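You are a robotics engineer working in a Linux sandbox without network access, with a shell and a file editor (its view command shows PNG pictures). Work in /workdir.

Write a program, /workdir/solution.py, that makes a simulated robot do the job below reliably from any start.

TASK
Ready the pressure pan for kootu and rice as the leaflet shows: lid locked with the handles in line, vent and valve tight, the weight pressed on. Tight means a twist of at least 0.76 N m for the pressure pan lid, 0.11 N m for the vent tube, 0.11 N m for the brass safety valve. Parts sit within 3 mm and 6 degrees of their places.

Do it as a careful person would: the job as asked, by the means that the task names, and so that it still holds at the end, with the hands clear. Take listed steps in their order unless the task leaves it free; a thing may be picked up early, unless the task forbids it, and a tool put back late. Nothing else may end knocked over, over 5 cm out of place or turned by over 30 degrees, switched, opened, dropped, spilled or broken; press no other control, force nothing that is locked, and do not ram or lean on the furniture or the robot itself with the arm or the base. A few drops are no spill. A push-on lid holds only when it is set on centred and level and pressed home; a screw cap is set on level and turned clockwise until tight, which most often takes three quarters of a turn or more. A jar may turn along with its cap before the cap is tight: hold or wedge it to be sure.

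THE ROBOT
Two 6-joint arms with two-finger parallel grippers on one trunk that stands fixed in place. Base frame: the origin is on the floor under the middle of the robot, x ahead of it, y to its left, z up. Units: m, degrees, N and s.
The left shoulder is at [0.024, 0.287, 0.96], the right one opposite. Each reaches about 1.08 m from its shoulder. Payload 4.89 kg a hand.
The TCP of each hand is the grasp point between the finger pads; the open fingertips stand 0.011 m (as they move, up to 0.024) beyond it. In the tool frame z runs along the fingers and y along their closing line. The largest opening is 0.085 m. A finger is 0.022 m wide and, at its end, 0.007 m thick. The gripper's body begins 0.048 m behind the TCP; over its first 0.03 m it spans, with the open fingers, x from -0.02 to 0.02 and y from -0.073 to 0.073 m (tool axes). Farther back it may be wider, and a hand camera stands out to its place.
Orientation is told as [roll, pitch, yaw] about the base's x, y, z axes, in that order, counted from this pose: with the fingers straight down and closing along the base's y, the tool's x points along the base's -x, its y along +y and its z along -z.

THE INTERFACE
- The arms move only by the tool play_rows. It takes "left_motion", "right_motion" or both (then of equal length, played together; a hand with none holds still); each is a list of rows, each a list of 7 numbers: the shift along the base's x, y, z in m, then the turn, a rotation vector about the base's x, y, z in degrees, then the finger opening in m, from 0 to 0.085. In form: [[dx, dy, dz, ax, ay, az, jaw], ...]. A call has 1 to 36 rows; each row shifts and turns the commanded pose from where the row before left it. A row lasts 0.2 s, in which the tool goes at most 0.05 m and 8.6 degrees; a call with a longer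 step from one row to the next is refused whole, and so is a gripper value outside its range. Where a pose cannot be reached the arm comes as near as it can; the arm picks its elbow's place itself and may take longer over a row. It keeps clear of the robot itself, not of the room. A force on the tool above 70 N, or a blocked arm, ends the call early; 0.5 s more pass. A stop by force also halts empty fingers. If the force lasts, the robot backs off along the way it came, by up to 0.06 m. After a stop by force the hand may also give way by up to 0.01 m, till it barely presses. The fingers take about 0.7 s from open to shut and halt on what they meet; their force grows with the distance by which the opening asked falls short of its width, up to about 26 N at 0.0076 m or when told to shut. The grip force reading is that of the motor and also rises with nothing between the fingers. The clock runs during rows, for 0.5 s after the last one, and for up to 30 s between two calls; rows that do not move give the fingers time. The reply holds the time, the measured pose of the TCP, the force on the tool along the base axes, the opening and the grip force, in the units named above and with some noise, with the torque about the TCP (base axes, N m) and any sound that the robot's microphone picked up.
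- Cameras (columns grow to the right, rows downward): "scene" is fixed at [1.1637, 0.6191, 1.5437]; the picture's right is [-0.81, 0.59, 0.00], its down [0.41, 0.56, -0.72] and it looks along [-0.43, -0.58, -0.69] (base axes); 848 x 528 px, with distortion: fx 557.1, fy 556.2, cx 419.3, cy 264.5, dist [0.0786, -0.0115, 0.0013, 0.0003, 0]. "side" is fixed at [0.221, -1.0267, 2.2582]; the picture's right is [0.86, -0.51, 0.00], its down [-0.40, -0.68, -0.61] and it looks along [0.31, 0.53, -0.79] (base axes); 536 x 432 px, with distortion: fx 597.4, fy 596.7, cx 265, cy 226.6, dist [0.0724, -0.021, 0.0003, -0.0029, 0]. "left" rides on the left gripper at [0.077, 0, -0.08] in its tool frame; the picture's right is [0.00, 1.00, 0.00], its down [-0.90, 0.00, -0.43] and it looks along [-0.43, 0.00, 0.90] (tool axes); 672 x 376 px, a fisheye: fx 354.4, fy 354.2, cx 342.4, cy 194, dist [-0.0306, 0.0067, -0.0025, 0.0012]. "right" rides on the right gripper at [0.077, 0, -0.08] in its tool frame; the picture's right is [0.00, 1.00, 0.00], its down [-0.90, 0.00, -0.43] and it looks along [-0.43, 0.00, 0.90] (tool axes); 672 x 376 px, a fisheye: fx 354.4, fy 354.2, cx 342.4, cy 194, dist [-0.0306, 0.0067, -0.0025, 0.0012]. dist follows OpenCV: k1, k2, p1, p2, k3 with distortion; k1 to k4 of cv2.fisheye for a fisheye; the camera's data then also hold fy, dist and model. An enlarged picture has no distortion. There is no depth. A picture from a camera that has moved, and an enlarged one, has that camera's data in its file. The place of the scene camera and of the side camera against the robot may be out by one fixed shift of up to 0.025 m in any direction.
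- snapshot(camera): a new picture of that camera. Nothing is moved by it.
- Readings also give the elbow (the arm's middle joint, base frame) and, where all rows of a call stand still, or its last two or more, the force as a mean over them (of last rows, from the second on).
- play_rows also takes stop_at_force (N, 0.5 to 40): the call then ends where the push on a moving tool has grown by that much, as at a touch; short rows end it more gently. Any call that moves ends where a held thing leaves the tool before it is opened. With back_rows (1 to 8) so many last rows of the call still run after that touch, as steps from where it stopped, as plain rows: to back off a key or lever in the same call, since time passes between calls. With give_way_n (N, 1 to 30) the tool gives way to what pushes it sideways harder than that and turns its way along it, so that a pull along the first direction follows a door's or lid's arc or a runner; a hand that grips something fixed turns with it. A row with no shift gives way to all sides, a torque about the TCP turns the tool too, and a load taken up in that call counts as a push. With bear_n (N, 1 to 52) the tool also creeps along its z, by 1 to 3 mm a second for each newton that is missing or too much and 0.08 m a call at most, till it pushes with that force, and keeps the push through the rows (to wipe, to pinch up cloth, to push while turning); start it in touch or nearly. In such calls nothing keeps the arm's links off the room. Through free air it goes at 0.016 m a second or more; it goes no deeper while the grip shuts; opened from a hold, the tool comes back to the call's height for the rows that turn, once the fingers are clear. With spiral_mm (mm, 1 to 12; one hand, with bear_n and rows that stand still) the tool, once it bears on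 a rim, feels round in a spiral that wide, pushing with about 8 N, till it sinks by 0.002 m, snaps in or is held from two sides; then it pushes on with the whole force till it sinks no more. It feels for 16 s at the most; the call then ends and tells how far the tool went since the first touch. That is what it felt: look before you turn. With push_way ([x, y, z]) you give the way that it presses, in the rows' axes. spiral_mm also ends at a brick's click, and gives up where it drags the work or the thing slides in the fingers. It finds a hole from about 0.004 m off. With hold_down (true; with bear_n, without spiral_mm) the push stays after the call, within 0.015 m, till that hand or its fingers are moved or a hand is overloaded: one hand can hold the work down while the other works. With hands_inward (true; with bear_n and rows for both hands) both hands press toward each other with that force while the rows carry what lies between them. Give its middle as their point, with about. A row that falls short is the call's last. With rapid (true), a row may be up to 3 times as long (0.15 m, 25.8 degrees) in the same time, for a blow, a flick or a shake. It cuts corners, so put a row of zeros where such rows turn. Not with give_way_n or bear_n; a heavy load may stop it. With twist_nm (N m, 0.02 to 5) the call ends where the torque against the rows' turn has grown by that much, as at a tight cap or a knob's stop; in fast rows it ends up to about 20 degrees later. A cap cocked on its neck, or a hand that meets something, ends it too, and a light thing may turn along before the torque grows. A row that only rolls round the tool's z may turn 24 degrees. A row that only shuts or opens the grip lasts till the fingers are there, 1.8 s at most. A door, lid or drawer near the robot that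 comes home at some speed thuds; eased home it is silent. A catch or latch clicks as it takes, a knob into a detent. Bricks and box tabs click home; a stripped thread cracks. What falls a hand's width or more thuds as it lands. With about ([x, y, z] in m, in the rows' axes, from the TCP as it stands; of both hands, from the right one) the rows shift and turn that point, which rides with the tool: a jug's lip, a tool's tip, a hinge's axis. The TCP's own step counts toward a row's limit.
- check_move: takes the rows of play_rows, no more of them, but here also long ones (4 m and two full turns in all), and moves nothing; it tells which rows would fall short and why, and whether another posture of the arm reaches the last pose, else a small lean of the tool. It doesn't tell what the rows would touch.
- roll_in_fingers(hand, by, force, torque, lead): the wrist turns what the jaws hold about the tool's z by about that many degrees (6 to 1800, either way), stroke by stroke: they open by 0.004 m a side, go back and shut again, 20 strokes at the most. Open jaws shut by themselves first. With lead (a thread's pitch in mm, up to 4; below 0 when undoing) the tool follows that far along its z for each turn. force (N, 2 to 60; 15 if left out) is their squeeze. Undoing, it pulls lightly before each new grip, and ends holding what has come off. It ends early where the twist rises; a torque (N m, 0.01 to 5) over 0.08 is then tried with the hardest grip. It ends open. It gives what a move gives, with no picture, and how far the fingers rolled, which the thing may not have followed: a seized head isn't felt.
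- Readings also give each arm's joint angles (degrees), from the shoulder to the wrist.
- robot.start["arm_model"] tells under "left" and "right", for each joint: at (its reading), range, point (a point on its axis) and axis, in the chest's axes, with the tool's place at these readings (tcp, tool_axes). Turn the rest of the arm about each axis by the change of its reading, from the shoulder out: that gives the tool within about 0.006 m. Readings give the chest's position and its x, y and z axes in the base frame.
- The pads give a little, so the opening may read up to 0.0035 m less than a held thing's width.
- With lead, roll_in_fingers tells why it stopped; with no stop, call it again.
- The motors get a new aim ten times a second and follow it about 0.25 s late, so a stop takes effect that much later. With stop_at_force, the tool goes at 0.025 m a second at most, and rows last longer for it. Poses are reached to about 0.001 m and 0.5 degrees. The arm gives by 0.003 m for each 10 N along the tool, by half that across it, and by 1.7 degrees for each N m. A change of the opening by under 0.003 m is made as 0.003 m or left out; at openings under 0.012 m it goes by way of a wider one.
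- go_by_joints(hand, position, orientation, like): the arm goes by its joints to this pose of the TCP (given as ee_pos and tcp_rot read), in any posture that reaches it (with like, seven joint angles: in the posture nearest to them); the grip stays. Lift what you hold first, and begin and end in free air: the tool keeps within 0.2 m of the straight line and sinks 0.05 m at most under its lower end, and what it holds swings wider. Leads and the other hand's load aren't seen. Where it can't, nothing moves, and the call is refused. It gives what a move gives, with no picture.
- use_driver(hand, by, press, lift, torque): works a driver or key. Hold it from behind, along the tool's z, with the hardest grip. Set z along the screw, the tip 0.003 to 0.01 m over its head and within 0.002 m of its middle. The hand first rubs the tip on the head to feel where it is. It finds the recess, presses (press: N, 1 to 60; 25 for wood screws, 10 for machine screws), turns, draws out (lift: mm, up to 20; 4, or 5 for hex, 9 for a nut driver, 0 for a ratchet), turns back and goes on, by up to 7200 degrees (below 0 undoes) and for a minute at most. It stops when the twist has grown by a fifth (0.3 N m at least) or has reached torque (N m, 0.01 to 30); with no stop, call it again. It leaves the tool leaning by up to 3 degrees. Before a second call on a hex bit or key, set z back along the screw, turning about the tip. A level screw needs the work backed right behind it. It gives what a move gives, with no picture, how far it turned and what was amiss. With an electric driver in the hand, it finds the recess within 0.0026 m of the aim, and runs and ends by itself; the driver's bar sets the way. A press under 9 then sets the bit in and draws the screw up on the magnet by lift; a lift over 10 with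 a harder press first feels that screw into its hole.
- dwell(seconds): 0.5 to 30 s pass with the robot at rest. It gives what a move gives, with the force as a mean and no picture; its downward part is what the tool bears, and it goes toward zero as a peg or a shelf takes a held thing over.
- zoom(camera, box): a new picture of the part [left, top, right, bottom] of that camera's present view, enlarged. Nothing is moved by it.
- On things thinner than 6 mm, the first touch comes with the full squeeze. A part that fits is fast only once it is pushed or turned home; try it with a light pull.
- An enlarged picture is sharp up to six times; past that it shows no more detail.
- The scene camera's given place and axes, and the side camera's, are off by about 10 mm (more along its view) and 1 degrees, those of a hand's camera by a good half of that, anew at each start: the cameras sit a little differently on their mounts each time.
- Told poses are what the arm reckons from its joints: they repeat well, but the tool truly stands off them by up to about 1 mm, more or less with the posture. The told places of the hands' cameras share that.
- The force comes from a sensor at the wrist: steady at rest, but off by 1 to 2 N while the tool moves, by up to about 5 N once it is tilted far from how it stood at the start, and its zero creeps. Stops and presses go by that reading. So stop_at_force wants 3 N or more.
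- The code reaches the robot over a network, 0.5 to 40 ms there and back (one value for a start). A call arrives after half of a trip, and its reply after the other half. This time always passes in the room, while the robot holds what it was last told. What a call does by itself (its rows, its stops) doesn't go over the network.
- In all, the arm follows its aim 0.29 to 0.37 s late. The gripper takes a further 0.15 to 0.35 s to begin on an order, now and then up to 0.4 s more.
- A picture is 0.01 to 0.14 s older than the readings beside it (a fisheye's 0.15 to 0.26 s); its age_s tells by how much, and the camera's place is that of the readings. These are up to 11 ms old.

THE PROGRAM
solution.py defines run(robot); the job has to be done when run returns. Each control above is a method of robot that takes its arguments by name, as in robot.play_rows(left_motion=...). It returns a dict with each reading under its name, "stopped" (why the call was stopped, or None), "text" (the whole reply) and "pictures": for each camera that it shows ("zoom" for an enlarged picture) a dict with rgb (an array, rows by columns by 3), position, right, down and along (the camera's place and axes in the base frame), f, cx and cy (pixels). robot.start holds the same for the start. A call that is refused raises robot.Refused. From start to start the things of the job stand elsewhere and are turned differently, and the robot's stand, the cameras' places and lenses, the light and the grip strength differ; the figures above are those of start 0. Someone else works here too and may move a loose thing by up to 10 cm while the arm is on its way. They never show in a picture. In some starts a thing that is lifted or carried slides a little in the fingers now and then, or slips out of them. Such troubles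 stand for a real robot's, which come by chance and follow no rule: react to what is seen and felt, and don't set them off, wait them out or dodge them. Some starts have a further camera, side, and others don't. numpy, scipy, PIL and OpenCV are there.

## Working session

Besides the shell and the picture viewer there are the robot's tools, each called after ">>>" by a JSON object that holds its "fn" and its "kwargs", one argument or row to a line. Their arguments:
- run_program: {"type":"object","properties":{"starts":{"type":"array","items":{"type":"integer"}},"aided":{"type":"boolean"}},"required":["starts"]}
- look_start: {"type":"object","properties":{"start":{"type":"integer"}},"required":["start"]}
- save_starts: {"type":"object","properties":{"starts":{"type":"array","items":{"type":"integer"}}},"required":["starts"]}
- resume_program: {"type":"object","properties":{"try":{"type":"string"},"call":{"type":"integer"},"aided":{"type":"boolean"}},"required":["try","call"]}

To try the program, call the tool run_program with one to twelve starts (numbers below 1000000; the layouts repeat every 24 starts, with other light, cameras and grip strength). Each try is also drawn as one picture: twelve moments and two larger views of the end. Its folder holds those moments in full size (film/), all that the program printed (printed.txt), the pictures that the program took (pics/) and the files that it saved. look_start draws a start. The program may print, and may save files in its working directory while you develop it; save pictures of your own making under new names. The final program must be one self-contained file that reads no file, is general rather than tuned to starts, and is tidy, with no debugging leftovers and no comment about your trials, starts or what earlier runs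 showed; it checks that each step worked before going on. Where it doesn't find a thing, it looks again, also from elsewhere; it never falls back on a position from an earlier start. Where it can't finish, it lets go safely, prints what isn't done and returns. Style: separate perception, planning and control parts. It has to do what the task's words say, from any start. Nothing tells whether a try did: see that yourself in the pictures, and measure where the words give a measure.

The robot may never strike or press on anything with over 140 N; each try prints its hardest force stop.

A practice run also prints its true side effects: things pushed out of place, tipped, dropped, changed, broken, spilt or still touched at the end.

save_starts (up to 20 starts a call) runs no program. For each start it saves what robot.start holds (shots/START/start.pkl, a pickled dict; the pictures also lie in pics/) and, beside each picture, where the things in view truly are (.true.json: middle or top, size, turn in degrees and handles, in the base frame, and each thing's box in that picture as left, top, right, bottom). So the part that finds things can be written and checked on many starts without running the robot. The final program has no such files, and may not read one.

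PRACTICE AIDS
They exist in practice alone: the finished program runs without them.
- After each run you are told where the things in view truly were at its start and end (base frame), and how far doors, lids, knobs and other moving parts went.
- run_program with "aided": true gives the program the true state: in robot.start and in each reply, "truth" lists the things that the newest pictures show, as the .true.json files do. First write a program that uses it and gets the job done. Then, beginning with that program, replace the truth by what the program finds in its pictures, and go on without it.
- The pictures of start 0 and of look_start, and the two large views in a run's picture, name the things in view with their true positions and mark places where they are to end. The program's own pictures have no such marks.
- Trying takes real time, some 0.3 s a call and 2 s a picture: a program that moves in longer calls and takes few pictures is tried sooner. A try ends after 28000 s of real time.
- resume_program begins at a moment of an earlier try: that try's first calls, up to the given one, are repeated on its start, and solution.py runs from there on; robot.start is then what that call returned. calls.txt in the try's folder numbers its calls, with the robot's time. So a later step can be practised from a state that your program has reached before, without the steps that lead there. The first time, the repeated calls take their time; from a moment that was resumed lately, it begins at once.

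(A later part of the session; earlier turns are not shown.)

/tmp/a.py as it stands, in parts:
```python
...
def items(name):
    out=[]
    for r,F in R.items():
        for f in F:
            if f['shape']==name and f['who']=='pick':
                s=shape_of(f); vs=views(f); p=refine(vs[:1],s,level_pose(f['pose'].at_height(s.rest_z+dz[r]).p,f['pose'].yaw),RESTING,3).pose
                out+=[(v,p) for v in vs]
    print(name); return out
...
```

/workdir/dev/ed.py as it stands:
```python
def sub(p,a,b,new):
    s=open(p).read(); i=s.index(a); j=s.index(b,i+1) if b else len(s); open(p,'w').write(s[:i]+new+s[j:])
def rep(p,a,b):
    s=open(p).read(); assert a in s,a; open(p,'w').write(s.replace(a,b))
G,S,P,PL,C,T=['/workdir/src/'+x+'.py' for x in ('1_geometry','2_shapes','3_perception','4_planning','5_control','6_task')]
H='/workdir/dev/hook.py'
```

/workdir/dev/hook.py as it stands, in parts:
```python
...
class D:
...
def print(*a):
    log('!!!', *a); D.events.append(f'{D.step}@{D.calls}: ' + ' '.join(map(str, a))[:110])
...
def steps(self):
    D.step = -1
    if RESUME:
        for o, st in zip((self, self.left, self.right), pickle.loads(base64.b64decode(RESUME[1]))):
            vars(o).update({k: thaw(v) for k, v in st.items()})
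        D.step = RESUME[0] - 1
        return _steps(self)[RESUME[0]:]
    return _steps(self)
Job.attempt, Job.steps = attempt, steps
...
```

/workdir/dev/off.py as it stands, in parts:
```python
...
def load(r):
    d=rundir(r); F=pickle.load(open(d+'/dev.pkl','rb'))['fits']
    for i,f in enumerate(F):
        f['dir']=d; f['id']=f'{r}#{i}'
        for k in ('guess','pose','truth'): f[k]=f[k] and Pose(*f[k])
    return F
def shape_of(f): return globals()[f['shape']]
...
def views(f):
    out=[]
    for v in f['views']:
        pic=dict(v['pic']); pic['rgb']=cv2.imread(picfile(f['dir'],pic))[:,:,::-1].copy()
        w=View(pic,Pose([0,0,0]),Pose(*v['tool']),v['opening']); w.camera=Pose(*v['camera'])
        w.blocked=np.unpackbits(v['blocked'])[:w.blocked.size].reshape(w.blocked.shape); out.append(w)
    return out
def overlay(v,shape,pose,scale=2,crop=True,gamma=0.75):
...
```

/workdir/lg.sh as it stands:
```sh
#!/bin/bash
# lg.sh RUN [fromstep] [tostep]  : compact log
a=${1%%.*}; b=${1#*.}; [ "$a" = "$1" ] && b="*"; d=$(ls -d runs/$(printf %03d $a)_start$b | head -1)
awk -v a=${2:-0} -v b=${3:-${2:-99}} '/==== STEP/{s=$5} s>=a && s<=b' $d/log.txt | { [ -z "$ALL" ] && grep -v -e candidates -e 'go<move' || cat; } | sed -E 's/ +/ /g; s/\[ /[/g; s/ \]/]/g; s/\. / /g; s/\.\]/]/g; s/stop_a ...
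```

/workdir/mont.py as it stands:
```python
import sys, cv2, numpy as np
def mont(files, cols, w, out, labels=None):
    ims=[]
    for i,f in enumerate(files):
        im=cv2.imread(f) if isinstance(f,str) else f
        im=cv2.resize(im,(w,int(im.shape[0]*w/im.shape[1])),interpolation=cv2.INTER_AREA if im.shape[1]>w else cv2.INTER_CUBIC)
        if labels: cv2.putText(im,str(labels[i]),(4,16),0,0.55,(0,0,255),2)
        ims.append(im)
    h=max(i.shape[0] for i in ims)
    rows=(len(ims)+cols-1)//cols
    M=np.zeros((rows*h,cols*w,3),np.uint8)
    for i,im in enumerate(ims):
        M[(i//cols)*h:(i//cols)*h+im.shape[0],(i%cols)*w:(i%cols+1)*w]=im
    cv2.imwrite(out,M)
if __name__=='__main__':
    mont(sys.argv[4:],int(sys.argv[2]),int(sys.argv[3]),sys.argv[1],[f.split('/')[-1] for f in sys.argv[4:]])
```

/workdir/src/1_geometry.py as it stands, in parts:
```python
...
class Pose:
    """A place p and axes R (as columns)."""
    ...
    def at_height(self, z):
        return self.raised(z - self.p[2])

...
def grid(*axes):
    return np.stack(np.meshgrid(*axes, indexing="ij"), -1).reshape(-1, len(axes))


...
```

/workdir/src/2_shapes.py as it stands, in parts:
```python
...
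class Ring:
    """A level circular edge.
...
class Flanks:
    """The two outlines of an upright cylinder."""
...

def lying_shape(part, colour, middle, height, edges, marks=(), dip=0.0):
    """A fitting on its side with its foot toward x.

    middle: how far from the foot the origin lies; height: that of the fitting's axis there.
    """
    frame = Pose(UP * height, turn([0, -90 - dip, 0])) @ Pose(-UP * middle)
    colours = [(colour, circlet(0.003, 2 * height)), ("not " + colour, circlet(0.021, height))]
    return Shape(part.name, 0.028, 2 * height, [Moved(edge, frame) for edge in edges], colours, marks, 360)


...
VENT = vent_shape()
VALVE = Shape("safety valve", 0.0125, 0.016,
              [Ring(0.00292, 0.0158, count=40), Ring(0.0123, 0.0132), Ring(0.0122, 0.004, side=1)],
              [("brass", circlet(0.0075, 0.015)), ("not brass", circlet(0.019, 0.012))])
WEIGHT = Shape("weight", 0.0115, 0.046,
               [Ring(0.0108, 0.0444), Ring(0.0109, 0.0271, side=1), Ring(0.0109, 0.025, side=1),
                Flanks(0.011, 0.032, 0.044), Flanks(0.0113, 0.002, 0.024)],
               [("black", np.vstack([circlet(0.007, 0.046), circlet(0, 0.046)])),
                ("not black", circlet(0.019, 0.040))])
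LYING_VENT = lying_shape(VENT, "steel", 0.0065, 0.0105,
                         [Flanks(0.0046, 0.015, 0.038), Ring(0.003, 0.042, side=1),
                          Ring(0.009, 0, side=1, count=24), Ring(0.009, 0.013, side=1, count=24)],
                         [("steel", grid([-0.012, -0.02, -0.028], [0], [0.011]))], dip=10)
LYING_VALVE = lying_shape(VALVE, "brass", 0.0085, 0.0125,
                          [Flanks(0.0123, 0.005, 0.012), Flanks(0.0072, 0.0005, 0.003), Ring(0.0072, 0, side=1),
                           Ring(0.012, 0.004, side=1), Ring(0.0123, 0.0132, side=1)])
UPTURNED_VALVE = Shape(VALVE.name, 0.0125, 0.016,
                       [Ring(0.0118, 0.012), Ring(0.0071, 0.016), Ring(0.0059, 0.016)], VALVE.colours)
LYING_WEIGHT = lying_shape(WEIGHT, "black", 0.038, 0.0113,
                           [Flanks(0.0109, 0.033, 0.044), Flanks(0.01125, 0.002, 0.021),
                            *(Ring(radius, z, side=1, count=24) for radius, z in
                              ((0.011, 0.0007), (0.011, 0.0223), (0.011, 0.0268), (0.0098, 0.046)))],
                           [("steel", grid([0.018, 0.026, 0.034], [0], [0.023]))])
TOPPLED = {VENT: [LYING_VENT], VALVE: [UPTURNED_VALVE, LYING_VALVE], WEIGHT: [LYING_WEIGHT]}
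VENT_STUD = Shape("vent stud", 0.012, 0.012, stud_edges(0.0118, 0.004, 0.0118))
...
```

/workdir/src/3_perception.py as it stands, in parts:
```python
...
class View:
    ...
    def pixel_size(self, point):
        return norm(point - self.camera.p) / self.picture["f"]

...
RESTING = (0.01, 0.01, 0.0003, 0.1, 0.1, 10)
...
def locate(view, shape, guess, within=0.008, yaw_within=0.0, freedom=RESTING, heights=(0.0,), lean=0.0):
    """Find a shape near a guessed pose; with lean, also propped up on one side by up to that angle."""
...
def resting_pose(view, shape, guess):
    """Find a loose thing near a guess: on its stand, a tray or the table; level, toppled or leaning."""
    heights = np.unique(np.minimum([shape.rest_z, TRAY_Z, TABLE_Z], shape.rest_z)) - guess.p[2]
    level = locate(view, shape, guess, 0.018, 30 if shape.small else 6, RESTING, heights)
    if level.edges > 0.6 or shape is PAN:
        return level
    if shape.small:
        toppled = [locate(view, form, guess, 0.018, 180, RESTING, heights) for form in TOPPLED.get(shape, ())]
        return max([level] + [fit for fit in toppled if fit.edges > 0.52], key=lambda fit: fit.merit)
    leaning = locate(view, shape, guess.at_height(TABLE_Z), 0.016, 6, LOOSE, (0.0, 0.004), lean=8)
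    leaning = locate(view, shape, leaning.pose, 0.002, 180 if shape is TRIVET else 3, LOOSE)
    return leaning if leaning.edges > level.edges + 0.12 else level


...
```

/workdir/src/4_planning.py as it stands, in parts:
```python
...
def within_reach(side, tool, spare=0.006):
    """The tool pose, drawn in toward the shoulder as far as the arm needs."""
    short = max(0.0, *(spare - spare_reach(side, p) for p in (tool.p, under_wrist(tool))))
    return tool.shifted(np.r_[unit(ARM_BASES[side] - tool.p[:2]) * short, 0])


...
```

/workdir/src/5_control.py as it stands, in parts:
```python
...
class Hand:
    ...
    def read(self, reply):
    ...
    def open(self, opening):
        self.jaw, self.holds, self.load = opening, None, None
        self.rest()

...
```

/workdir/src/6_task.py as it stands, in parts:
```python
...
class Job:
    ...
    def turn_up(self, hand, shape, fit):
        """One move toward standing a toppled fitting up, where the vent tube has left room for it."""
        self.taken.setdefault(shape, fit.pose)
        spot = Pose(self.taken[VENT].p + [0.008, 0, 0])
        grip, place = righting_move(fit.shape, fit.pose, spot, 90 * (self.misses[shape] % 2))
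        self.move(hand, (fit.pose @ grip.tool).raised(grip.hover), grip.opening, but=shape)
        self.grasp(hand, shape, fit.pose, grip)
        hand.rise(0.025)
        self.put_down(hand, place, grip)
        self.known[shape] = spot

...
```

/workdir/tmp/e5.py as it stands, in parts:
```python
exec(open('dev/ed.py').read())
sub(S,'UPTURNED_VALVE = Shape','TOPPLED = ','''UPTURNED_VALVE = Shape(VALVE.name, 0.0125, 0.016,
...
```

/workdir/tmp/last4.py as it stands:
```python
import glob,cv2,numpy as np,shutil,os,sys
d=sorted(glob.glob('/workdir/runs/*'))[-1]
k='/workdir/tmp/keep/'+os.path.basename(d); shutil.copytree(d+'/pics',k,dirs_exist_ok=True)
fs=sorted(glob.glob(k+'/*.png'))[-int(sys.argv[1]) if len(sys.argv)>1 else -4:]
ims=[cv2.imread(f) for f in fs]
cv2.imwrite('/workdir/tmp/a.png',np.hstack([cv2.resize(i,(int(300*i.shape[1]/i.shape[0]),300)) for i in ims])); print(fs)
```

```bash
cd /workdir; python3 tmp/last4.py 1 >/dev/null; ALL=1 ./lg.sh 47 11 14 | grep -v -e candidates -e settle -e 'see_load' | cut -c1-230 | awk '/STEP 12/{p=1} /STEP 13/{p=0} !p' | grep -v -e roll_in -e refine -e held_pose | head -150
```

```text
[207 505s] ==== STEP 11 the vent tube tight
[208 509s] L go<move [566.1 463.1 748.6] [4.3 -0.1 -58.4] w86.1 F [4.2 6.7 41.8] => VENT[735 381 730] y-104 t100
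[209 512s] L go<move [692.7 367.9 829.9] [-4.5 0.2 -4] w85.1 F [-0.9 0.3 -0.3] => BLACK_WASHER[638 305 753] y-90 t0 LID[784.4 -2.4 845] y177 t0 VENT[734 381 731] y-104 t100 VALVE[682 172 744] y121 t180 WEIGHT[617 135 732] y-60 t90
[209 512s] !!! Trouble: the left hand cannot reach there.
[210 514s] L go<rise [692.4 368 869.8] [-4.5 0.2 -4] w85.1 F [-0.7 0.3 -0.5] => LID[785.4 -2.4 845] y177 t0
[211 516s] L go<move [698.3 372.8 849.7] [0.1 -0.3 -3.5] w85.1 F [-0.5 0.4 0] 
[212 516s] #0 resting_pose VENT 003_zoom [645 376.3 744] y-19.2 t0.0 e0.01 c0.02 dg [8.9 -0.1 0] err [-89 -4.7 13] 24.8 1.5s
[213 520s] L go<move [576.3 375.8 1019.9] [0.1 0.1 -0.2] w85.1 F [-0.9 0.4 -0.2] 
[215 524s] L go<move [798.5 347 849.7] [0 -0.1 -27] w85.1 F [-0.2 0.1 -0] => LID[784.4 -2.4 845] y177 t0
[216 524s] #5 resting_pose VENT 005_zoom [746.9 374.4 743.8] y-24.5 t0.0 e0.57 c0.75 dg [4 -0.5 -0.2] err [12.9 -6.6 12.8] 19.5 1.5s
[217 529s] L go<move [715.6 388.4 821.5] [-0.2 -31.9 -24.6] w24.8 F [0.8 1.7 0.5] 
[218 532s] L lower_to<grasp {sf: 4.0} [715.7 388.7 771.9] [-0.2 -31.9 -24.6] w24.8 F [0.3 1.5 0.5] 
[219 534s] L shut<grasp [715.7 388.8 771.9] [-0.2 -31.9 -24.6] w8.9 F [0.3 1.5 0.5] => VENT[734 381 731] y-102 t100
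[220 535s] L go<rise [715.6 388.6 796.8] [-0.2 -31.9 -24.6] w8.9 F [0.8 1.4 -0.1] => VENT[734 381 755] y-102 t100
[221 540s] L go<move [763.8 374.2 815.1] [-0.1 48.1 -0.1] w8.9 F [-2.9 -0.3 0.6] => VENT[747 374 771] y-136 t20
[222 541s] L go<set_down [763.9 374.3 815.1] [-0.1 48.1 -0.1] w8.9 F [-2.5 -0.3 -0.2] 
[223 543s] L lower_to<set_down {sf: 5.0} [764.8 374.6 800.2] [-0.1 48.1 -0.1] w8.9 F [-2.5 -0.5 -0.5] => VENT[748 375 756] y-136 t20
[224 546s] L lower_to<set_down {sf: 4.0} [763.8 375.1 790] [-0.1 48.1 -0.1] w8.9 F [-2.7 -0.8 0.1] {stopped: touch} => VENT[747 375 746] y-136 t20
[225 547s] L open<put_down [763.8 375.1 790] [-0.1 48.1 -0.1] w25.7 F [-2.2 -0.6 -0.1] => VENT[755 376 744] y-137 t0
[226 549s] L go<rise [764.1 374.9 840] [-0.1 48.1 -0.1] w25.7 F [-2.3 -0.4 -0.3] 
[227 552s] L go<move [817.2 373.7 850] [-0.2 0.1 0.2] w85.1 F [-0.4 0.2 0.2] 
[228 552s] #6 resting_pose VENT 006_zoom [755.5 376.4 743.8] y12.9 t0.0 e0.99 c0.85 dg [0.6 2.1 -0.2] err [0.5 0.4 -0.2] 29.9 0.4s
[229 554s] L go<move [756 377.4 817.2] [0.1 -0.2 12.6] w34.0 F [-0.7 0 0.3] 
[230 554s] #8 locate VENT 007_zoom [755.6 376.3 743] y12.7 t0.0 e0.89 c0.56 dg [0 -0.1 0] err [0.6 0.3 -1] 29.7 0.1s
[231 558s] L lower_to<grasp {sf: 4.0} [755.3 376.2 768.7] [0.1 -0.1 12.6] w34.0 F [-0.9 0.2 -0.2] 
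[232 559s] L shut<grasp [755.3 376.2 768.9] [0.1 -0.2 12.6] w18.8 F [-0.5 0.2 0.3] 
[233 561s] L go<rise [755.1 376.3 793.8] [0.1 -0.2 12.6] w18.8 F [-0.6 0.4 -0.4] => VENT[755 376 769] y-137 t0
[234 566s] L go<move [785.4 -2.4 937.8] [0 0.2 55] w18.8 F [-0.6 0.1 0] => VENT[785 -3 913] y-95 t0
[236 568s] L go<slip_over [785.1 -1.6 922.9] [0.1 -0.3 54.5] w18.8 F [-0.5 0.3 -0] => VENT[785 -2 898] y-95 t0
[238 572s] L lower_to<slip_over {sf: 3} [785.2 -1.8 918.9] [0.1 -0.3 54.5] w18.8 F [0 0.2 1] {stopped: touch} => VENT[785 -2 894] y-95 t0
[239 577s] L slip_over<screw_on {bear_n: 5, spiral_mm: 2} [784.7 -2 913.9] [0.3 -0.3 54.6] w18.8 F [-1.6 0.5 4.3] {stopped: stopped in row 5 (left hand): it sank and bears again, or is held from two sides; the commanded pose is no
[240 579s] L open<leave [784.7 -2 914] [0.3 -0.3 54.6] w28.1 F [-0.4 0.2 0.3] 
[242 655s] L screw_on<<lambda> {by: 1800, force: 30, torque: 0.18, lead: 1.25} [784.3 -2.3 911] [0.4 1 -74.2] w28.1 F [-0.7 0.3 -0.3] {stopped: the twist at the wrist rose to the torque asked for, fingers rolled: 1072.0, strokes: 
[243 657s] L go<rise [784.1 -2 963] [0.4 1 -74.2] w28.1 F [-0.7 0.3 -0.6] 
[244 662s] L go<move [821.8 48 989.5] [0.2 0 54.9] w85.1 F [-0.8 0.2 -0.1] => PAN[783.5 -1.5 740] y177 t0
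[245 662s] #10 locate VENT 009_zoom [784.5 -2 883.9] y46.0 t0.0 e0.94 c0.03 dg [-1.3 -0.2 -0.4] err [0.5 -0 -1.1] -30.0 0.4s
[246 665s] L go<move [776.7 -11.5 963.9] [-0.2 0 54.9] w85.1 F [-0.5 0.1 0] 
[247 665s] !!! The vent tube is down on its washer and holds 0.18 N m.
[267 699s] ==== STEP 13 the safety valve tight
[268 705s] L go<move [667.4 183.4 836.9] [-0.3 0.2 -60.1] w85.1 F [-0.5 0.2 -0.2] 
[269 705s] #23 resting_pose VALVE 017_zoom [632.4 240.3 740] y-60.0 t0.0 e0.01 c0.03 dg [-3.2 3.1 -4] err [-49.6 68.3 -4] 0.0 1.9s
[270 711s] L go<move [574.7 236.5 1019.9] [-0.1 -0.3 0] w85.1 F [-0.5 0.4 -0.3] 
[272 715s] L go<move [746.4 171.3 847.9] [0.2 0.1 0] w85.1 F [-0.3 0.4 -0] 
[273 715s] #30 resting_pose VALVE 019_zoom [682.1 172.2 743.9] y-0.0 t0.0 e0.96 c0.89 dg [-1.2 1.1 -0.1] err [0.1 0.2 -0.1] -0.0 2.2s
[274 719s] L go<move [681.9 172.2 820.3] [0.2 0.1 0] w40.9 F [-0.6 0.3 0] 
[275 722s] L lower_to<grasp {sf: 4.0} [682.4 172 769.9] [0.2 0.1 0] w40.9 F [-1 0.7 -0.2] 
[276 724s] L shut<grasp [682.4 172 769.9] [0.2 0.1 0] w24.8 F [-0.8 0.5 0.2] 
[277 726s] L go<rise [682.2 172 794.7] [0.2 0.1 0] w24.8 F [-0.9 0.5 -0.7] => VALVE[682 172 769] y121 t180
[278 729s] L go<move [763.6 376 793.5] [0.2 0.1 0] w24.8 F [-0.5 0.3 -0.5] => VALVE[763 376 768] y121 t180
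[279 730s] L go<set_down [763.9 376.4 794] [0.2 0.1 0] w24.8 F [-0.8 0 -0.6] 
[280 732s] L lower_to<set_down {sf: 5.0} [764.1 376.5 777.8] [0.2 0.1 0] w24.8 F [-1 0.8 -0.3] => VALVE[764 376 752] y121 t180
[281 734s] L lower_to<set_down {sf: 4.0} [763.9 375.7 769.8] [0.2 0.1 0] w24.8 F [-0.6 0.5 0.5] {stopped: touch} => VALVE[763 376 744] y121 t180
[282 736s] L open<put_down [763.8 375.7 769.8] [0.2 0.1 0] w40.9 F [-0.4 0.5 0.3] 
[283 738s] L go<rise [763.5 376 819.6] [0.2 0.1 0] w40.9 F [-0.6 0.5 -0.2] 
[284 740s] L go<move [826.3 376.3 836] [-0.2 0.2 0] w84.8 F [-0.2 0.4 -0.1] 
[285 740s] #31 resting_pose VALVE 020_zoom [763.5 375.4 743.9] y-0.0 t0.0 e0.98 c0.82 dg [-0.1 -1 -0.1] err [0.5 -0.6 -0.1] -0.0 2.1s
[286 745s] L go<move [754.1 375.4 822.1] [0.1 -32.4 -0.1] w40.9 F [0.5 1.3 0.5] => BLACK_WASHER[833 -6 882] y-35 t0 VENT[783 -2 885] y-104 t0
[287 748s] L lower_to<grasp {sf: 4.0} [754.4 375.7 771.6] [0.1 -32.4 -0.1] w40.9 F [0.6 1.3 0.7] => BLACK_WASHER[833 -5 882] y-35 t0
[288 749s] L shut<grasp [754.4 375.8 771.6] [0.1 -32.4 -0.1] w24.8 F [0.6 1.4 0.7] => VALVE[763 375 744] y121 t180
[289 751s] L go<rise [754.2 375.7 796.2] [0.1 -32.4 -0.1] w24.8 F [0.6 1.4 -0.2] => VALVE[763 375 769] y121 t180
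[290 755s] L go<move [775.1 376.2 794.3] [0 46.7 0] w24.8 F [-2.3 -0.4 -0.6] => RED_WASHER[783 -2 883] y-81 t0 VALVE[758 376 774] y96 t101
[291 756s] L go<set_down [774.3 376.8 794.1] [0 46.7 0] w24.8 F [-2 -0.4 -1] => VALVE[757 377 774] y97 t101
[292 758s] L lower_to<set_down {sf: 5.0} [775.9 376 777.8] [0 46.7 0] w24.8 F [-2.4 -0.6 -0.8] => VALVE[759 376 758] y96 t101
[293 760s] L lower_to<set_down {sf: 4.0} [775.5 376.9 769.7] [0 46.8 0] w24.8 F [-1.9 -0.5 0.3] {stopped: touch} => VALVE[758 377 749] y96 t101
[294 762s] L open<put_down [776.5 376.3 769.8] [0 46.8 0] w40.9 F [-2.6 -0.4 -0.2] => VALVE[762 372 749] y90 t90
[295 764s] L go<rise [773.9 376.6 813] [0 46.6 0] w40.9 F [-2.3 -0.1 -0.9] {left hand out of reach, approached as fa: row 5 (row 5: joint 3 at its end (1 is at the shoulder); short by 0.007 m and 0.0 degrees)} 
[296 765s] L go<rise [774 376.6 816.2] [0 46.5 0] w40.9 F [-2.1 0 -1.1] {left hand out of reach, approached as fa: row 1 (row 1: joint 3 at its end (1 is at the shoulder); short by 0.004 m and 0.0 degrees)} 
[296 765s] !!! Trouble: the left hand cannot reach there.
[297 766s] L go<rise [771.6 376.6 843.1] [-0.3 46 -0.3] w40.9 F [-2.1 -0.1 -0.4] {left hand out of reach, approached as fa: row 3 (row 3: joint 3 at its end (1 is at the shoulder); short by 0.007 m and 0.0 degrees)} 
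[298 767s] L go<rise [771 377.3 848.6] [-0.3 46 -0.3] w40.9 F [-2.1 -0.3 -0.7] {left hand out of reach, approached as fa: row 2 (row 2: joint 3 at its end (1 is at the shoulder); short by 0.008 m and 1.0 degrees)} 
[299 770s] L go<move [820.9 376.2 837] [0 0.2 0.1] w85.1 F [-0.5 0.4 0] => BLACK_WASHER[833 -6 882] y-35 t0
[300 770s] BLACK_WASHER[833 -5 882] y-35 t0
[300 770s] #32 resting_pose VALVE 021_zoom [762.8 372 744] y-0.0 t0.0 e0.33 c0.75 dg [4.5 -4.4 -0] err [0.8 0 -5] -0.0 2.3s
[301 775s] L go<move [690 376.8 1019.3] [-0.1 -0.1 0.1] w85.1 F [-0.8 0.5 -0.2] => BLACK_WASHER[833 -6 882] y-35 t0
[303 779s] L go<move [821.1 369 836.2] [0.4 -0.1 0.1] w85.1 F [-0.5 0.5 -0] => VENT[783 -3 885] y-104 t0
[304 779s] #39 resting_pose VALVE 023_zoom [763.3 372.3 740] y0.0 t0.0 e0.28 c0.82 dg [4.4 3.1 -4] err [1.3 0.3 -9] 0.0 1.9s
[305 783s] L go<move [824.7 370.3 837] [0 0.2 0.1] w85.1 F [-0.8 0.6 0] 
[306 783s] #40 resting_pose VALVE 024_zoom [763 372.1 744] y0.0 t0.0 e0.32 c0.67 dg [1.4 1.7 0] err [1 0.1 -5] -0.0 1.9s
[307 788s] L go<move [660.3 319.7 1019.9] [-0.1 -0.1 0.1] w85.1 F [-0.9 0.1 -0.5] 
[309 792s] L go<move [822.6 372.1 836.3] [-0.1 0 -0.4] w85.1 F [-0.8 0.4 0] => VENT[783 -2 885] y-104 t0
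[310 792s] #47 resting_pose VALVE 026_zoom [763.2 373.1 740] y0.0 t0.0 e0.27 c0.65 dg [3.1 1.4 -4] err [1.2 1.1 -9] 0.0 1.8s
[311 795s] L go<move [823.4 371.6 836.4] [-0.1 0 0.1] w85.1 F [-0.7 0.4 0.3] 
[312 795s] #48 resting_pose VALVE 027_zoom [763.9 372.7 740] y-0.0 t0.0 e0.26 c0.58 dg [3.2 1.6 -4] err [1.9 0.7 -9] -0.0 1.8s
[313 798s] L go<move [823.4 371.6 836.4] [-0.1 0 0.1] w85.1 F [-0.7 0.4 0.3] 
[314 798s] #49 resting_pose VALVE 028_zoom [763.2 372.1 740] y0.0 t0.0 e0.33 c0.82 dg [1.9 0.1 -4] err [1.2 0.1 -9] -0.0 1.7s
[315 804s] L go<move [660.6 499.6 1020.2] [-0.1 0 0.1] w85.1 F [-1.1 0.7 0] => BLACK_WASHER[832 -6 882] y-35 t0
[317 808s] L go<move [821.3 372.5 836.3] [0.4 -0.1 0.1] w85.1 F [-0.6 0.7 0.1] => PAN[782.5 -1.5 740] y177 t0
[318 808s] #56 resting_pose VALVE 030_zoom [762.3 372.4 740] y0.2 t0.0 e0.60 c0.93 dg [3.2 0.1 -4] err [0.3 0.4 -9] 0.0 2.5s
[319 813s] L go<move [749.3 372.7 817.6] [-0.2 -31.9 -0.1] w39.9 F [0.8 1.5 0.8] 
[320 816s] L lower_to<grasp {sf: 4.0} [749.3 372.3 768.7] [-0.1 -31.9 -0.1] w40.3 F [0.7 1.5 0.8] {stopped: touch} => VALVE[762 372 748] y90 t90
[321 818s] L go<rise [749.4 372.1 771] [-0.2 -31.9 -0.1] w39.9 F [0.5 1.4 0.3] => VALVE[762 372 749] y90 t90
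[322 819s] L shut<grasp [749.4 372.1 771] [-0.2 -31.9 -0.1] w24.4 F [0.4 1.4 0.3] => VALVE[762 372 748] y90 t90
[323 821s] L go<rise [749.1 372.3 795.8] [-0.2 -31.9 -0.1] w24.4 F [0.2 1.3 -0.1] => VALVE[762 372 773] y90 t90
[324 824s] L go<move [773.6 376.7 794.6] [-0.4 47 -0.2] w24.4 F [-3 -0.5 0.2] => LID[782.4 -2.4 845] y177 t0 VALVE[762 376 771] y40 t11
[325 826s] L go<set_down [773.8 376.8 794.7] [-0.4 47 -0.2] w24.4 F [-2.4 -0.3 -0.8] => PAN[782.4 -2.6 740] y176 t0 VENT[783 -3 885] y-104 t0
[326 828s] L lower_to<set_down {sf: 5.0} [774.6 376.6 777.5] [-0.4 47 -0.2] w24.4 F [-2.3 -0.2 -0.4] => VALVE[763 376 754] y40 t11
[327 830s] L lower_to<set_down {sf: 4.0} [774.2 377.4 768.5] [-0.4 47 -0.2] w24.4 F [-2.4 -0.2 1] {stopped: touch} => VALVE[762 377 745] y40 t11
[328 832s] L open<put_down [774.8 377 768.6] [-0.4 47 -0.2] w40.3 F [-2.5 -0.3 0] => VALVE[765 377 744] y40 t0
[329 834s] L go<rise [772.8 377.8 811.9] [-0.4 46.9 -0.2] w40.3 F [-2.2 -0.3 -0.4] {left hand out of reach, approached as fa: row 5 (row 5: joint 3 at its end (1 is at the shoulder); short by 0.007 m and 0.0 degrees)} 
[330 835s] L go<rise [772.8 376.3 818.5] [-0.4 46.8 -0.2] w40.3 F [-2.3 -0.4 -0.8] 
[331 837s] L go<move [772.8 376.3 818.4] [-0.4 46.8 -0.2] w85.1 F [-2.3 -0.6 -1] {left hand out of reach, approached as fa: row 1 (row 1: joint 3 at its end (1 is at the shoulder); short by 0.018 m and 0.0 degrees)} 
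[332 840s] L go<move [826.4 375.9 837.1] [0.2 -0.1 0] w85.1 F [-0.6 0.4 -0.1] 
[333 840s] #57 resting_pose VALVE 031_zoom [765.6 376.9 744.1] y-0.0 t0.0 e0.80 c0.82 dg [2.1 0.5 0.1] err [0.6 -0.1 0.1] 0.0 0.3s
[334 842s] L go<move [765.2 376.8 795.5] [0.2 -0.1 0] w39.6 F [-0.7 0.6 0.1] 
[335 842s] #59 locate VALVE 032_zoom [765.5 377 744.2] y0.0 t0.0 e0.76 c0.93 dg [-0.2 0.1 0.2] err [0.5 0 0.2] -0.0 0.1s
[336 844s] L lower_to<grasp {sf: 4.0} [765.9 377.8 770.2] [0.2 -0.2 0] w39.6 F [-0.9 0.2 0.3] => VENT[783 -2 885] y-104 t0
[337 846s] L shut<grasp [766 377.9 770.1] [-0.3 0.1 0] w24.4 F [-0.6 0.4 0.2] => VALVE[765 378 744] y41 t1
[338 848s] L go<rise [765.7 377.9 795.6] [-0.3 0.1 0] w24.4 F [-0.7 0.5 -0.6] => VALVE[766 378 770] y41 t1
[339 854s] L go<move [834.3 -4.9 937.8] [0 0.2 54.9] w24.4 F [-0.7 0.6 -0.2] => VALVE[834 -5 909] y99 t0
[341 856s] L go<slip_over [833.7 -4.4 925.8] [-0.5 0.7 54.9] w24.4 F [-0.6 0.6 -0.5] => VALVE[834 -5 897] y99 t1
[345 863s] L lower_to<slip_over {sf: 3} [833.8 -4.4 920.7] [-0.5 0.7 54.9] w24.4 F [-1.4 0.8 0.4] {stopped: touch} => VALVE[833 -5 892] y99 t1
[346 881s] L slip_over<screw_on {bear_n: 5, spiral_mm: 2} [833.4 -3.5 916.5] [0.2 0.6 54] w24.1 F [-0.3 0.2 3.1] {the left tool went since the first touch: [0.0005, 0.0012, -0.0009]} => RED_WASHER[783 -1 883] y-81 t0 BLACK_WASHER[
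[347 883s] L open<leave [833.3 -3.4 916] [0.2 0.6 54] w34.3 F [-0.4 0.5 0.5] => LID[782.4 -1.4 845] y177 t0
[350 965s] L screw_on<<lambda> {by: 1800, force: 30, torque: 0.18, lead: 1.25} [832.3 -5.1 911.3] [-0.5 -0.2 -75.9] w36.3 F [-0.6 0.2 -0] {stopped: the twist at the wrist rose to the torque asked for, fingers rolled: 1062.0, strok
[351 967s] L go<rise [832.2 -4.9 937.3] [-0.5 -0.2 -75.9] w33.7 F [-0.7 0.5 -0.1] 
[352 972s] L go<move [853.4 54.9 976.3] [-0.3 0.2 55] w85.1 F [-0.5 0.3 -0.2] 
[353 972s] #61 locate VALVE 034_zoom [832.1 -5 885] y55.0 t0.0 e0.73 c0.85 dg [-1.9 0.3 1.4] err [0.1 0 1] -0.0 0.2s
[354 974s] L go<move [824.6 -15.8 950] [0.2 -0.3 55] w85.1 F [-0.4 0.4 -0.2] 
[355 974s] !!! The safety valve is down on its washer and holds 0.18 N m.
[355 974s] ==== STEP 14 the weight pressed on
[356 978s] L go<move [698.7 165.4 851.6] [-0.2 0.1 0.1] w85.1 F [-0.4 0.3 0.1] 
[357 978s] #65 resting_pose WEIGHT 036_zoom [627.3 147.2 744] y-0.0 t0.0 e0.13 c0.09 dg [-8.9 -18.4 0] err [10.3 12.2 12] 0.0 2.0s
[358 983s] L go<move [575.9 165.6 1019.8] [0 0.2 0.1] w85.1 F [-0.7 0.5 -0.2] 
[360 987s] L go<move [660 127.1 851.3] [0.4 0 0.1] w85.1 F [-0.1 0.4 -0.1] => LID[781.4 -1.4 845] y177 t0
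[361 987s] #70 resting_pose WEIGHT 038_zoom [605 127.8 740.1] y29.8 t0.0 e0.52 c0.82 dg [8 0.7 -3.9] err [-12 -7.2 8.1] -0.0 1.5s
[362 991s] L go<move [620.6 136.7 816.9] [-0.2 -0.2 29.6] w38.9 F [-0.1 0.3 0.1] 
[363 994s] L lower_to<grasp {sf: 4.0} [620.8 136.7 774.5] [-0.3 -0.1 29.6] w38.3 F [-0.6 0.8 1] {stopped: touch} 
[364 996s] L go<rise [620.9 136.6 776.7] [-0.2 -0.2 29.6] w38.9 F [-0.5 0.5 0] 
[365 998s] L shut<grasp [620.9 136.6 776.7] [-0.2 -0.1 29.6] w22.4 F [-0.4 0.3 0] 
[366 999s] L go<rise [620.5 136.7 801.2] [-0.2 -0.2 29.6] w22.4 F [-0.8 0.5 -0.6] => WEIGHT[617 135 757] y-60 t90
[367 1003s] L go<move [782.3 376.9 804.4] [-0.1 0 -0.1] w22.4 F [-0.4 0.3 -0.8] => PAN[781.4 -2.6 740] y176 t0 WEIGHT[778 377 760] y-90 t90
[368 1004s] L go<set_down [780.8 376.5 804.2] [-0.1 0 -0.1] w22.4 F [-0.5 0.2 -0.9] => PAN[781.5 -1.5 740] y177 t0 WEIGHT[777 376 760] y-90 t90
[369 1006s] L lower_to<set_down {sf: 5.0} [782.1 376.2 789.2] [-0.1 0 -0.1] w22.4 F [-0.5 0.2 -0.4] => VALVE[831 -5 884] y90 t0 WEIGHT[778 376 745] y-90 t90
[370 1009s] L lower_to<set_down {sf: 4.0} [781.7 376.9 777.3] [-0.1 0 -0.1] w22.1 F [-0.4 0.4 0.8] {stopped: touch} => WEIGHT[778 377 733] y-97 t89
[371 1010s] L open<put_down [781.7 376.9 777.3] [-0.1 0 -0.1] w38.3 F [-0.5 0.3 0.4] => WEIGHT[778 378 732] y-91 t90
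[372 1013s] L go<rise [781.8 376.8 827.2] [-0.1 0 -0.1] w38.3 F [-0.6 0.3 -0.3] 
[373 1015s] L go<move [826.1 376.4 851.2] [-0.1 0 -0.4] w85.1 F [-0.4 0.4 0.2] => VENT[781 -2 885] y-104 t0
[374 1015s] #71 resting_pose WEIGHT 039_zoom [763.2 378.1 743.9] y-1.0 t0.0 e0.72 c0.84 dg [-0.4 1.7 -0.1] err [-14.8 0.1 11.9] 0.0 1.6s
[375 1019s] L go<move [768.5 378.2 822] [-0.4 -32.1 -0.6] w38.9 F [1.1 1.5 0.7] 
[376 1022s] L lower_to<grasp {sf: 4.0} [768.5 378.3 771.1] [-0.4 -32.1 -0.6] w38.9 F [0.9 1 0.6] 
[377 1024s] L shut<grasp [768.4 378.3 771] [-0.4 -32.1 -0.6] w22.4 F [0.5 1.3 0.8] => WEIGHT[778 378 732] y-90 t90
[378 1026s] L go<rise [768.4 378 795.9] [-0.4 -32.1 -0.6] w22.4 F [0.9 1.5 -0.4] => WEIGHT[778 377 757] y-90 t90
[379 1030s] L go<move [773.7 376.7 805.3] [0 46.8 0.2] w22.4 F [-2.5 -0.4 0.2] => RED_WASHER[781 -2 883] y-81 t0 WEIGHT[760 377 770] y-165 t11
[380 1031s] L go<set_down [772.4 376.3 805.1] [0.3 47.2 0.5] w22.4 F [-2.1 -0.2 -1.2] => WEIGHT[758 376 770] y-165 t11
[381 1033s] L lower_to<set_down {sf: 5.0} [773.4 376.8 789.2] [0.3 47.3 0.5] w22.4 F [-2.2 -0.4 -0.7] => WEIGHT[759 377 754] y-165 t11
[382 1035s] L lower_to<set_down {sf: 4.0} [773.2 377.1 780.7] [0.3 47.3 0.5] w22.4 F [-1.8 -0.7 0.8] {stopped: touch} => WEIGHT[759 377 746] y-165 t11
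[383 1037s] L open<put_down [773.2 377.1 780.8] [0.3 47.3 0.5] w38.9 F [-2.2 -0.4 -0] => WEIGHT[763 377 744] y-165 t0
[384 1039s] L go<rise [771.4 377.3 824.4] [0.3 46.9 0.5] w38.9 F [-2.5 -0.3 -0.5] {left hand out of reach, approached as fa: row 5 (row 5: joint 3 at its end (1 is at the shoulder); short by 0.007 m and 0.0 degrees)} 
[385 1040s] L go<rise [771.1 376.5 826.8] [0.3 46.9 0.5] w38.9 F [-1.8 -0.6 -0.3] {left hand out of reach, approached as fa: row 1 (row 1: joint 3 at its end (1 is at the shoulder); short by 0.004 m and 0.0 degrees)} 
[385 1040s] !!! Trouble: the left hand cannot reach there.
```

```bash
cd /workdir && cat > tmp/tp4.py <<'E'
import sys; sys.path.insert(0,'dev')
from off import *
F=load(47); ims=[]
for i,m in ((5,LYING_VENT),(32,LYING_VALVE),(39,LYING_VALVE),(56,LYING_VALVE),(70,LYING_WEIGHT),(71,LYING_WEIGHT)):
    f=F[i]; v=views(f)[0]; x=locate(v,m,f['guess'],0.018,180,RESTING,(0,-.004))
    print(i,x.pose.p*1e3,'y%.0f e%.2f c%.2f'%(x.pose.yaw,x.edges,x.colours),v.pixel_size(x.pose.p)*1e3,v.size)
    ims.append(cv2.resize(overlay(v,m,x.pose),(500,500)))
cv2.imwrite('tmp/a.png',np.vstack([np.hstack(ims[:3]),np.hstack(ims[3:])]))
E
ls runs/047_start426/pics | wc -l; python3 tmp/tp4.py
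```

```text
88
5 [746.89 374.38 743.84] y-25 e0.57 c0.75 0.12003510986582303 [672. 672.]
32 [764.36 370.34 743.99] y179 e0.41 c0.91 0.1212130144611458 [672. 672.]
39 [764.4  369.65 743.93] y179 e0.42 c0.93 0.12124453308296167 [672. 672.]
56 [762.25 372.4  740.03] y0 e0.60 c0.93 0.12354166737316863 [672. 672.]
70 [605.03 127.76 740.09] y30 e0.52 c0.82 0.1299590241095461 [672. 672.]
71 [763.21 378.07 743.88] y-1 e0.72 c0.84 0.12703994607420052 [672. 672.]
```

View /workdir/tmp/a.png

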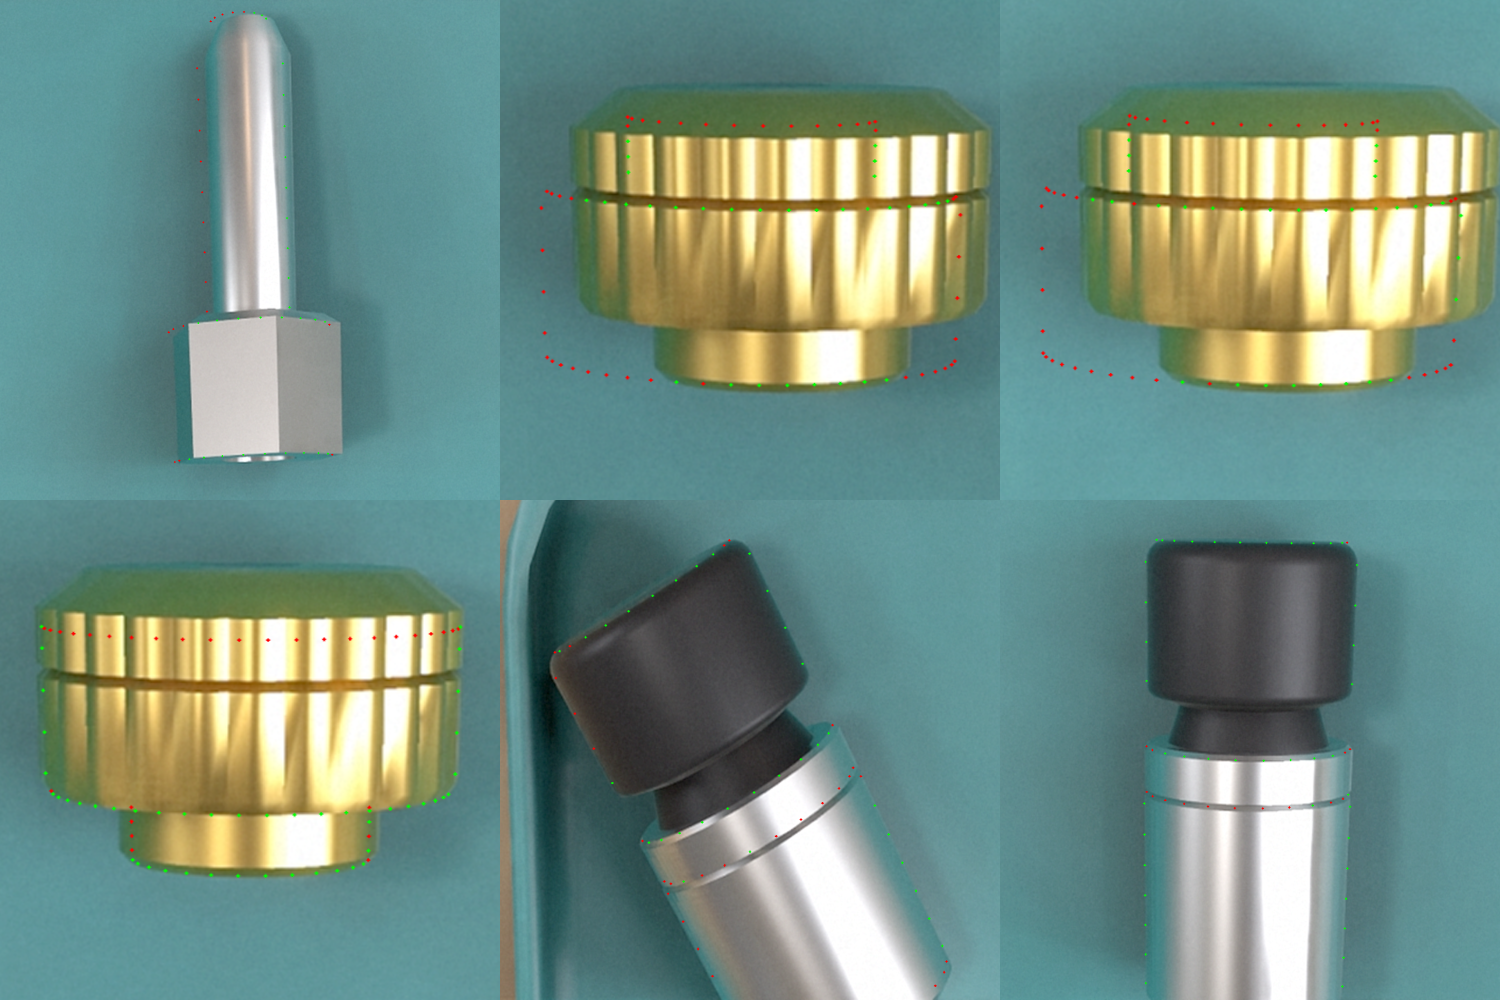

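```bash
cd /workdir && cat > tmp/e6.py <<'E'
exec(open('dev/ed.py').read())
sub(S,'LYING_VALVE = ','UPTURNED_VALVE = ','''LYING_VALVE = lying_shape(VALVE, "brass", 0.0085, 0.0125,
                          [Flanks(0.0123, 0.005, 0.010), Flanks(0.0123, 0.011, 0.014), Flanks(0.0077, 0.001, 0.003)]
                          + near_rings((0.0075, 0.0002), (0.012, 0.004), (0.0123, 0.0103), (0.0124, 0.0141)),
                          [("brass", grid([-0.003, 0.002], [-0.0105, 0.0105], [0.019])),
                           ("not brass", grid([0.0068], [-0.0105, 0.0105], [0.0125]))])
''')
sub(S,'LYING_VENT = ','LYING_VALVE = ','''LYING_VENT = lying_shape(VENT, "steel", 0.0065, 0.0105,
                         [Flanks(0.0046, 0.015, 0.038)] + near_rings((0.009, 0), (0.009, 0.013), (0.003, 0.042)),
                         [("steel", grid([-0.012, -0.02, -0.028], [0], [0.011]))], dip=10)
''')
sub(S,'LYING_WEIGHT = ','TOPPLED = ','''LYING_WEIGHT = lying_shape(WEIGHT, "black", 0.038, 0.0113,
                           [Flanks(0.0109, 0.033, 0.044), Flanks(0.01125, 0.002, 0.021)]
                           + near_rings((0.011, 0.0007), (0.011, 0.0226), (0.011, 0.0268), (0.0098, 0.046)),
                           [("steel", grid([0.018, 0.026, 0.034], [0], [0.023]))])
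''')
rep(S,'def lying_shape(','''def near_rings(*rings):
    return [Ring(radius, z, side=1, count=24) for radius, z in rings]


def lying_shape(''')
rep(P,'''        return max([level] + [fit for fit in toppled if fit.edges > 0.52]''','''        toppled = [locate(view, fit.shape, fit.pose.at_height(guess.p[2]), 0.003, 5, RESTING, heights)
                   for fit in toppled]
        return max([level] + [fit for fit in toppled if fit.edges > 0.5]''')
rep(T,"        spot = Pose(self.taken[VENT].p + [0.008, 0, 0])\n","        spot = within_reach(hand.side, Pose(self.taken[VENT].p + [0.008, 0, 0]), 0.26)\n")
rep(H,"        D.step = RESUME[0] - 1\n","        D.step = RESUME[0] - 1\n        self.left.read(self.robot.start); self.right.read(self.robot.start)\n")
E
python3 tmp/e6.py; cat > tmp/tp4.py <<'E'
import sys; sys.path.insert(0,'dev')
from off import *
F=load(47); ims=[]
for i,f in enumerate(F):
    if f['kind']!='resting_pose': continue
    v=views(f)[0]; t=time.time(); x=resting_pose(v,shape_of(f),f['guess'])
    print(i,[k for k,w in list(globals().items()) if w is x.shape][0],x.pose.p*1e3,'y%.0f e%.2f c%.2f %.1fs'%(x.pose.yaw,x.edges,x.colours,time.time()-t),x.sure,end=' ')
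    if x.shape is shape_of(f): print(['%.2f/%.2f'%(y.edges,y.colours) for y in (locate(v,m,locate(v,m,f['guess'],0.018,180,RESTING,(0,-.004)).pose,.003,5) for m in TOPPLED.get(x.shape,()))],end='')
    print()
    if i in (5,32,70): ims.append(cv2.resize(overlay(v,x.shape,x.pose),(400,400)))
cv2.imwrite('tmp/a.png',np.hstack(ims[:3]))
E
python3 tmp/tp4.py
```

```text
0 VENT [645.   376.27 744.  ] y-19 e0.01 c0.02 1.9s False ['0.01/0.00']
5 LYING_VENT [747.31 375.   743.65] y-25 e0.88 c0.75 1.8s True 
6 VENT [755.51 376.44 743.75] y13 e0.99 c0.85 0.4s True ['0.13/0.30']
18 BLACK_WASHER [638.18 305.31 752.69] y-0 e0.99 c0.95 0.2s True []
23 VALVE [632.41 240.3  740.  ] y-60 e0.01 c0.03 2.1s False ['0.01/0.03', '0.01/0.00']
30 UPTURNED_VALVE [682.14 172.19 743.92] y-0 e0.96 c0.89 2.1s True 
31 UPTURNED_VALVE [763.46 375.42 743.92] y0 e0.98 c0.82 2.1s True 
32 LYING_VALVE [761.98 372.18 740.04] y-1 e0.70 c0.67 2.2s True 
39 LYING_VALVE [762.05 372.22 739.98] y-0 e0.68 c0.55 2.2s True 
40 LYING_VALVE [761.94 372.35 739.94] y0 e0.74 c0.59 2.1s True 
47 LYING_VALVE [761.96 372.5  740.  ] y-0 e0.67 c0.62 2.1s True 
48 LYING_VALVE [762.26 372.24 739.97] y0 e0.70 c0.65 2.0s True 
49 LYING_VALVE [762.24 372.18 739.97] y0 e0.70 c0.63 2.3s True 
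56 LYING_VALVE [762.03 372.46 739.99] y0 e0.70 c0.68 2.2s True 
57 VALVE [765.63 376.88 744.09] y-0 e0.80 c0.82 0.2s True ['0.17/0.82', '0.25/0.51']
65 WEIGHT [627.27 147.16 744.01] y-0 e0.13 c0.09 1.8s False ['0.40/0.03']
70 LYING_WEIGHT [604.79 127.71 743.98] y30 e0.81 c0.82 1.7s True 
71 LYING_WEIGHT [763.21 378.08 743.91] y-1 e0.88 c0.84 1.7s True 
72 WEIGHT [763.55 376.96 744.32] y-0 e0.63 c0.95 0.2s True ['0.12/0.11']
73 WEIGHT [763.63 376.76 744.24] y-0 e0.63 c0.95 0.2s True ['0.15/0.08']
```

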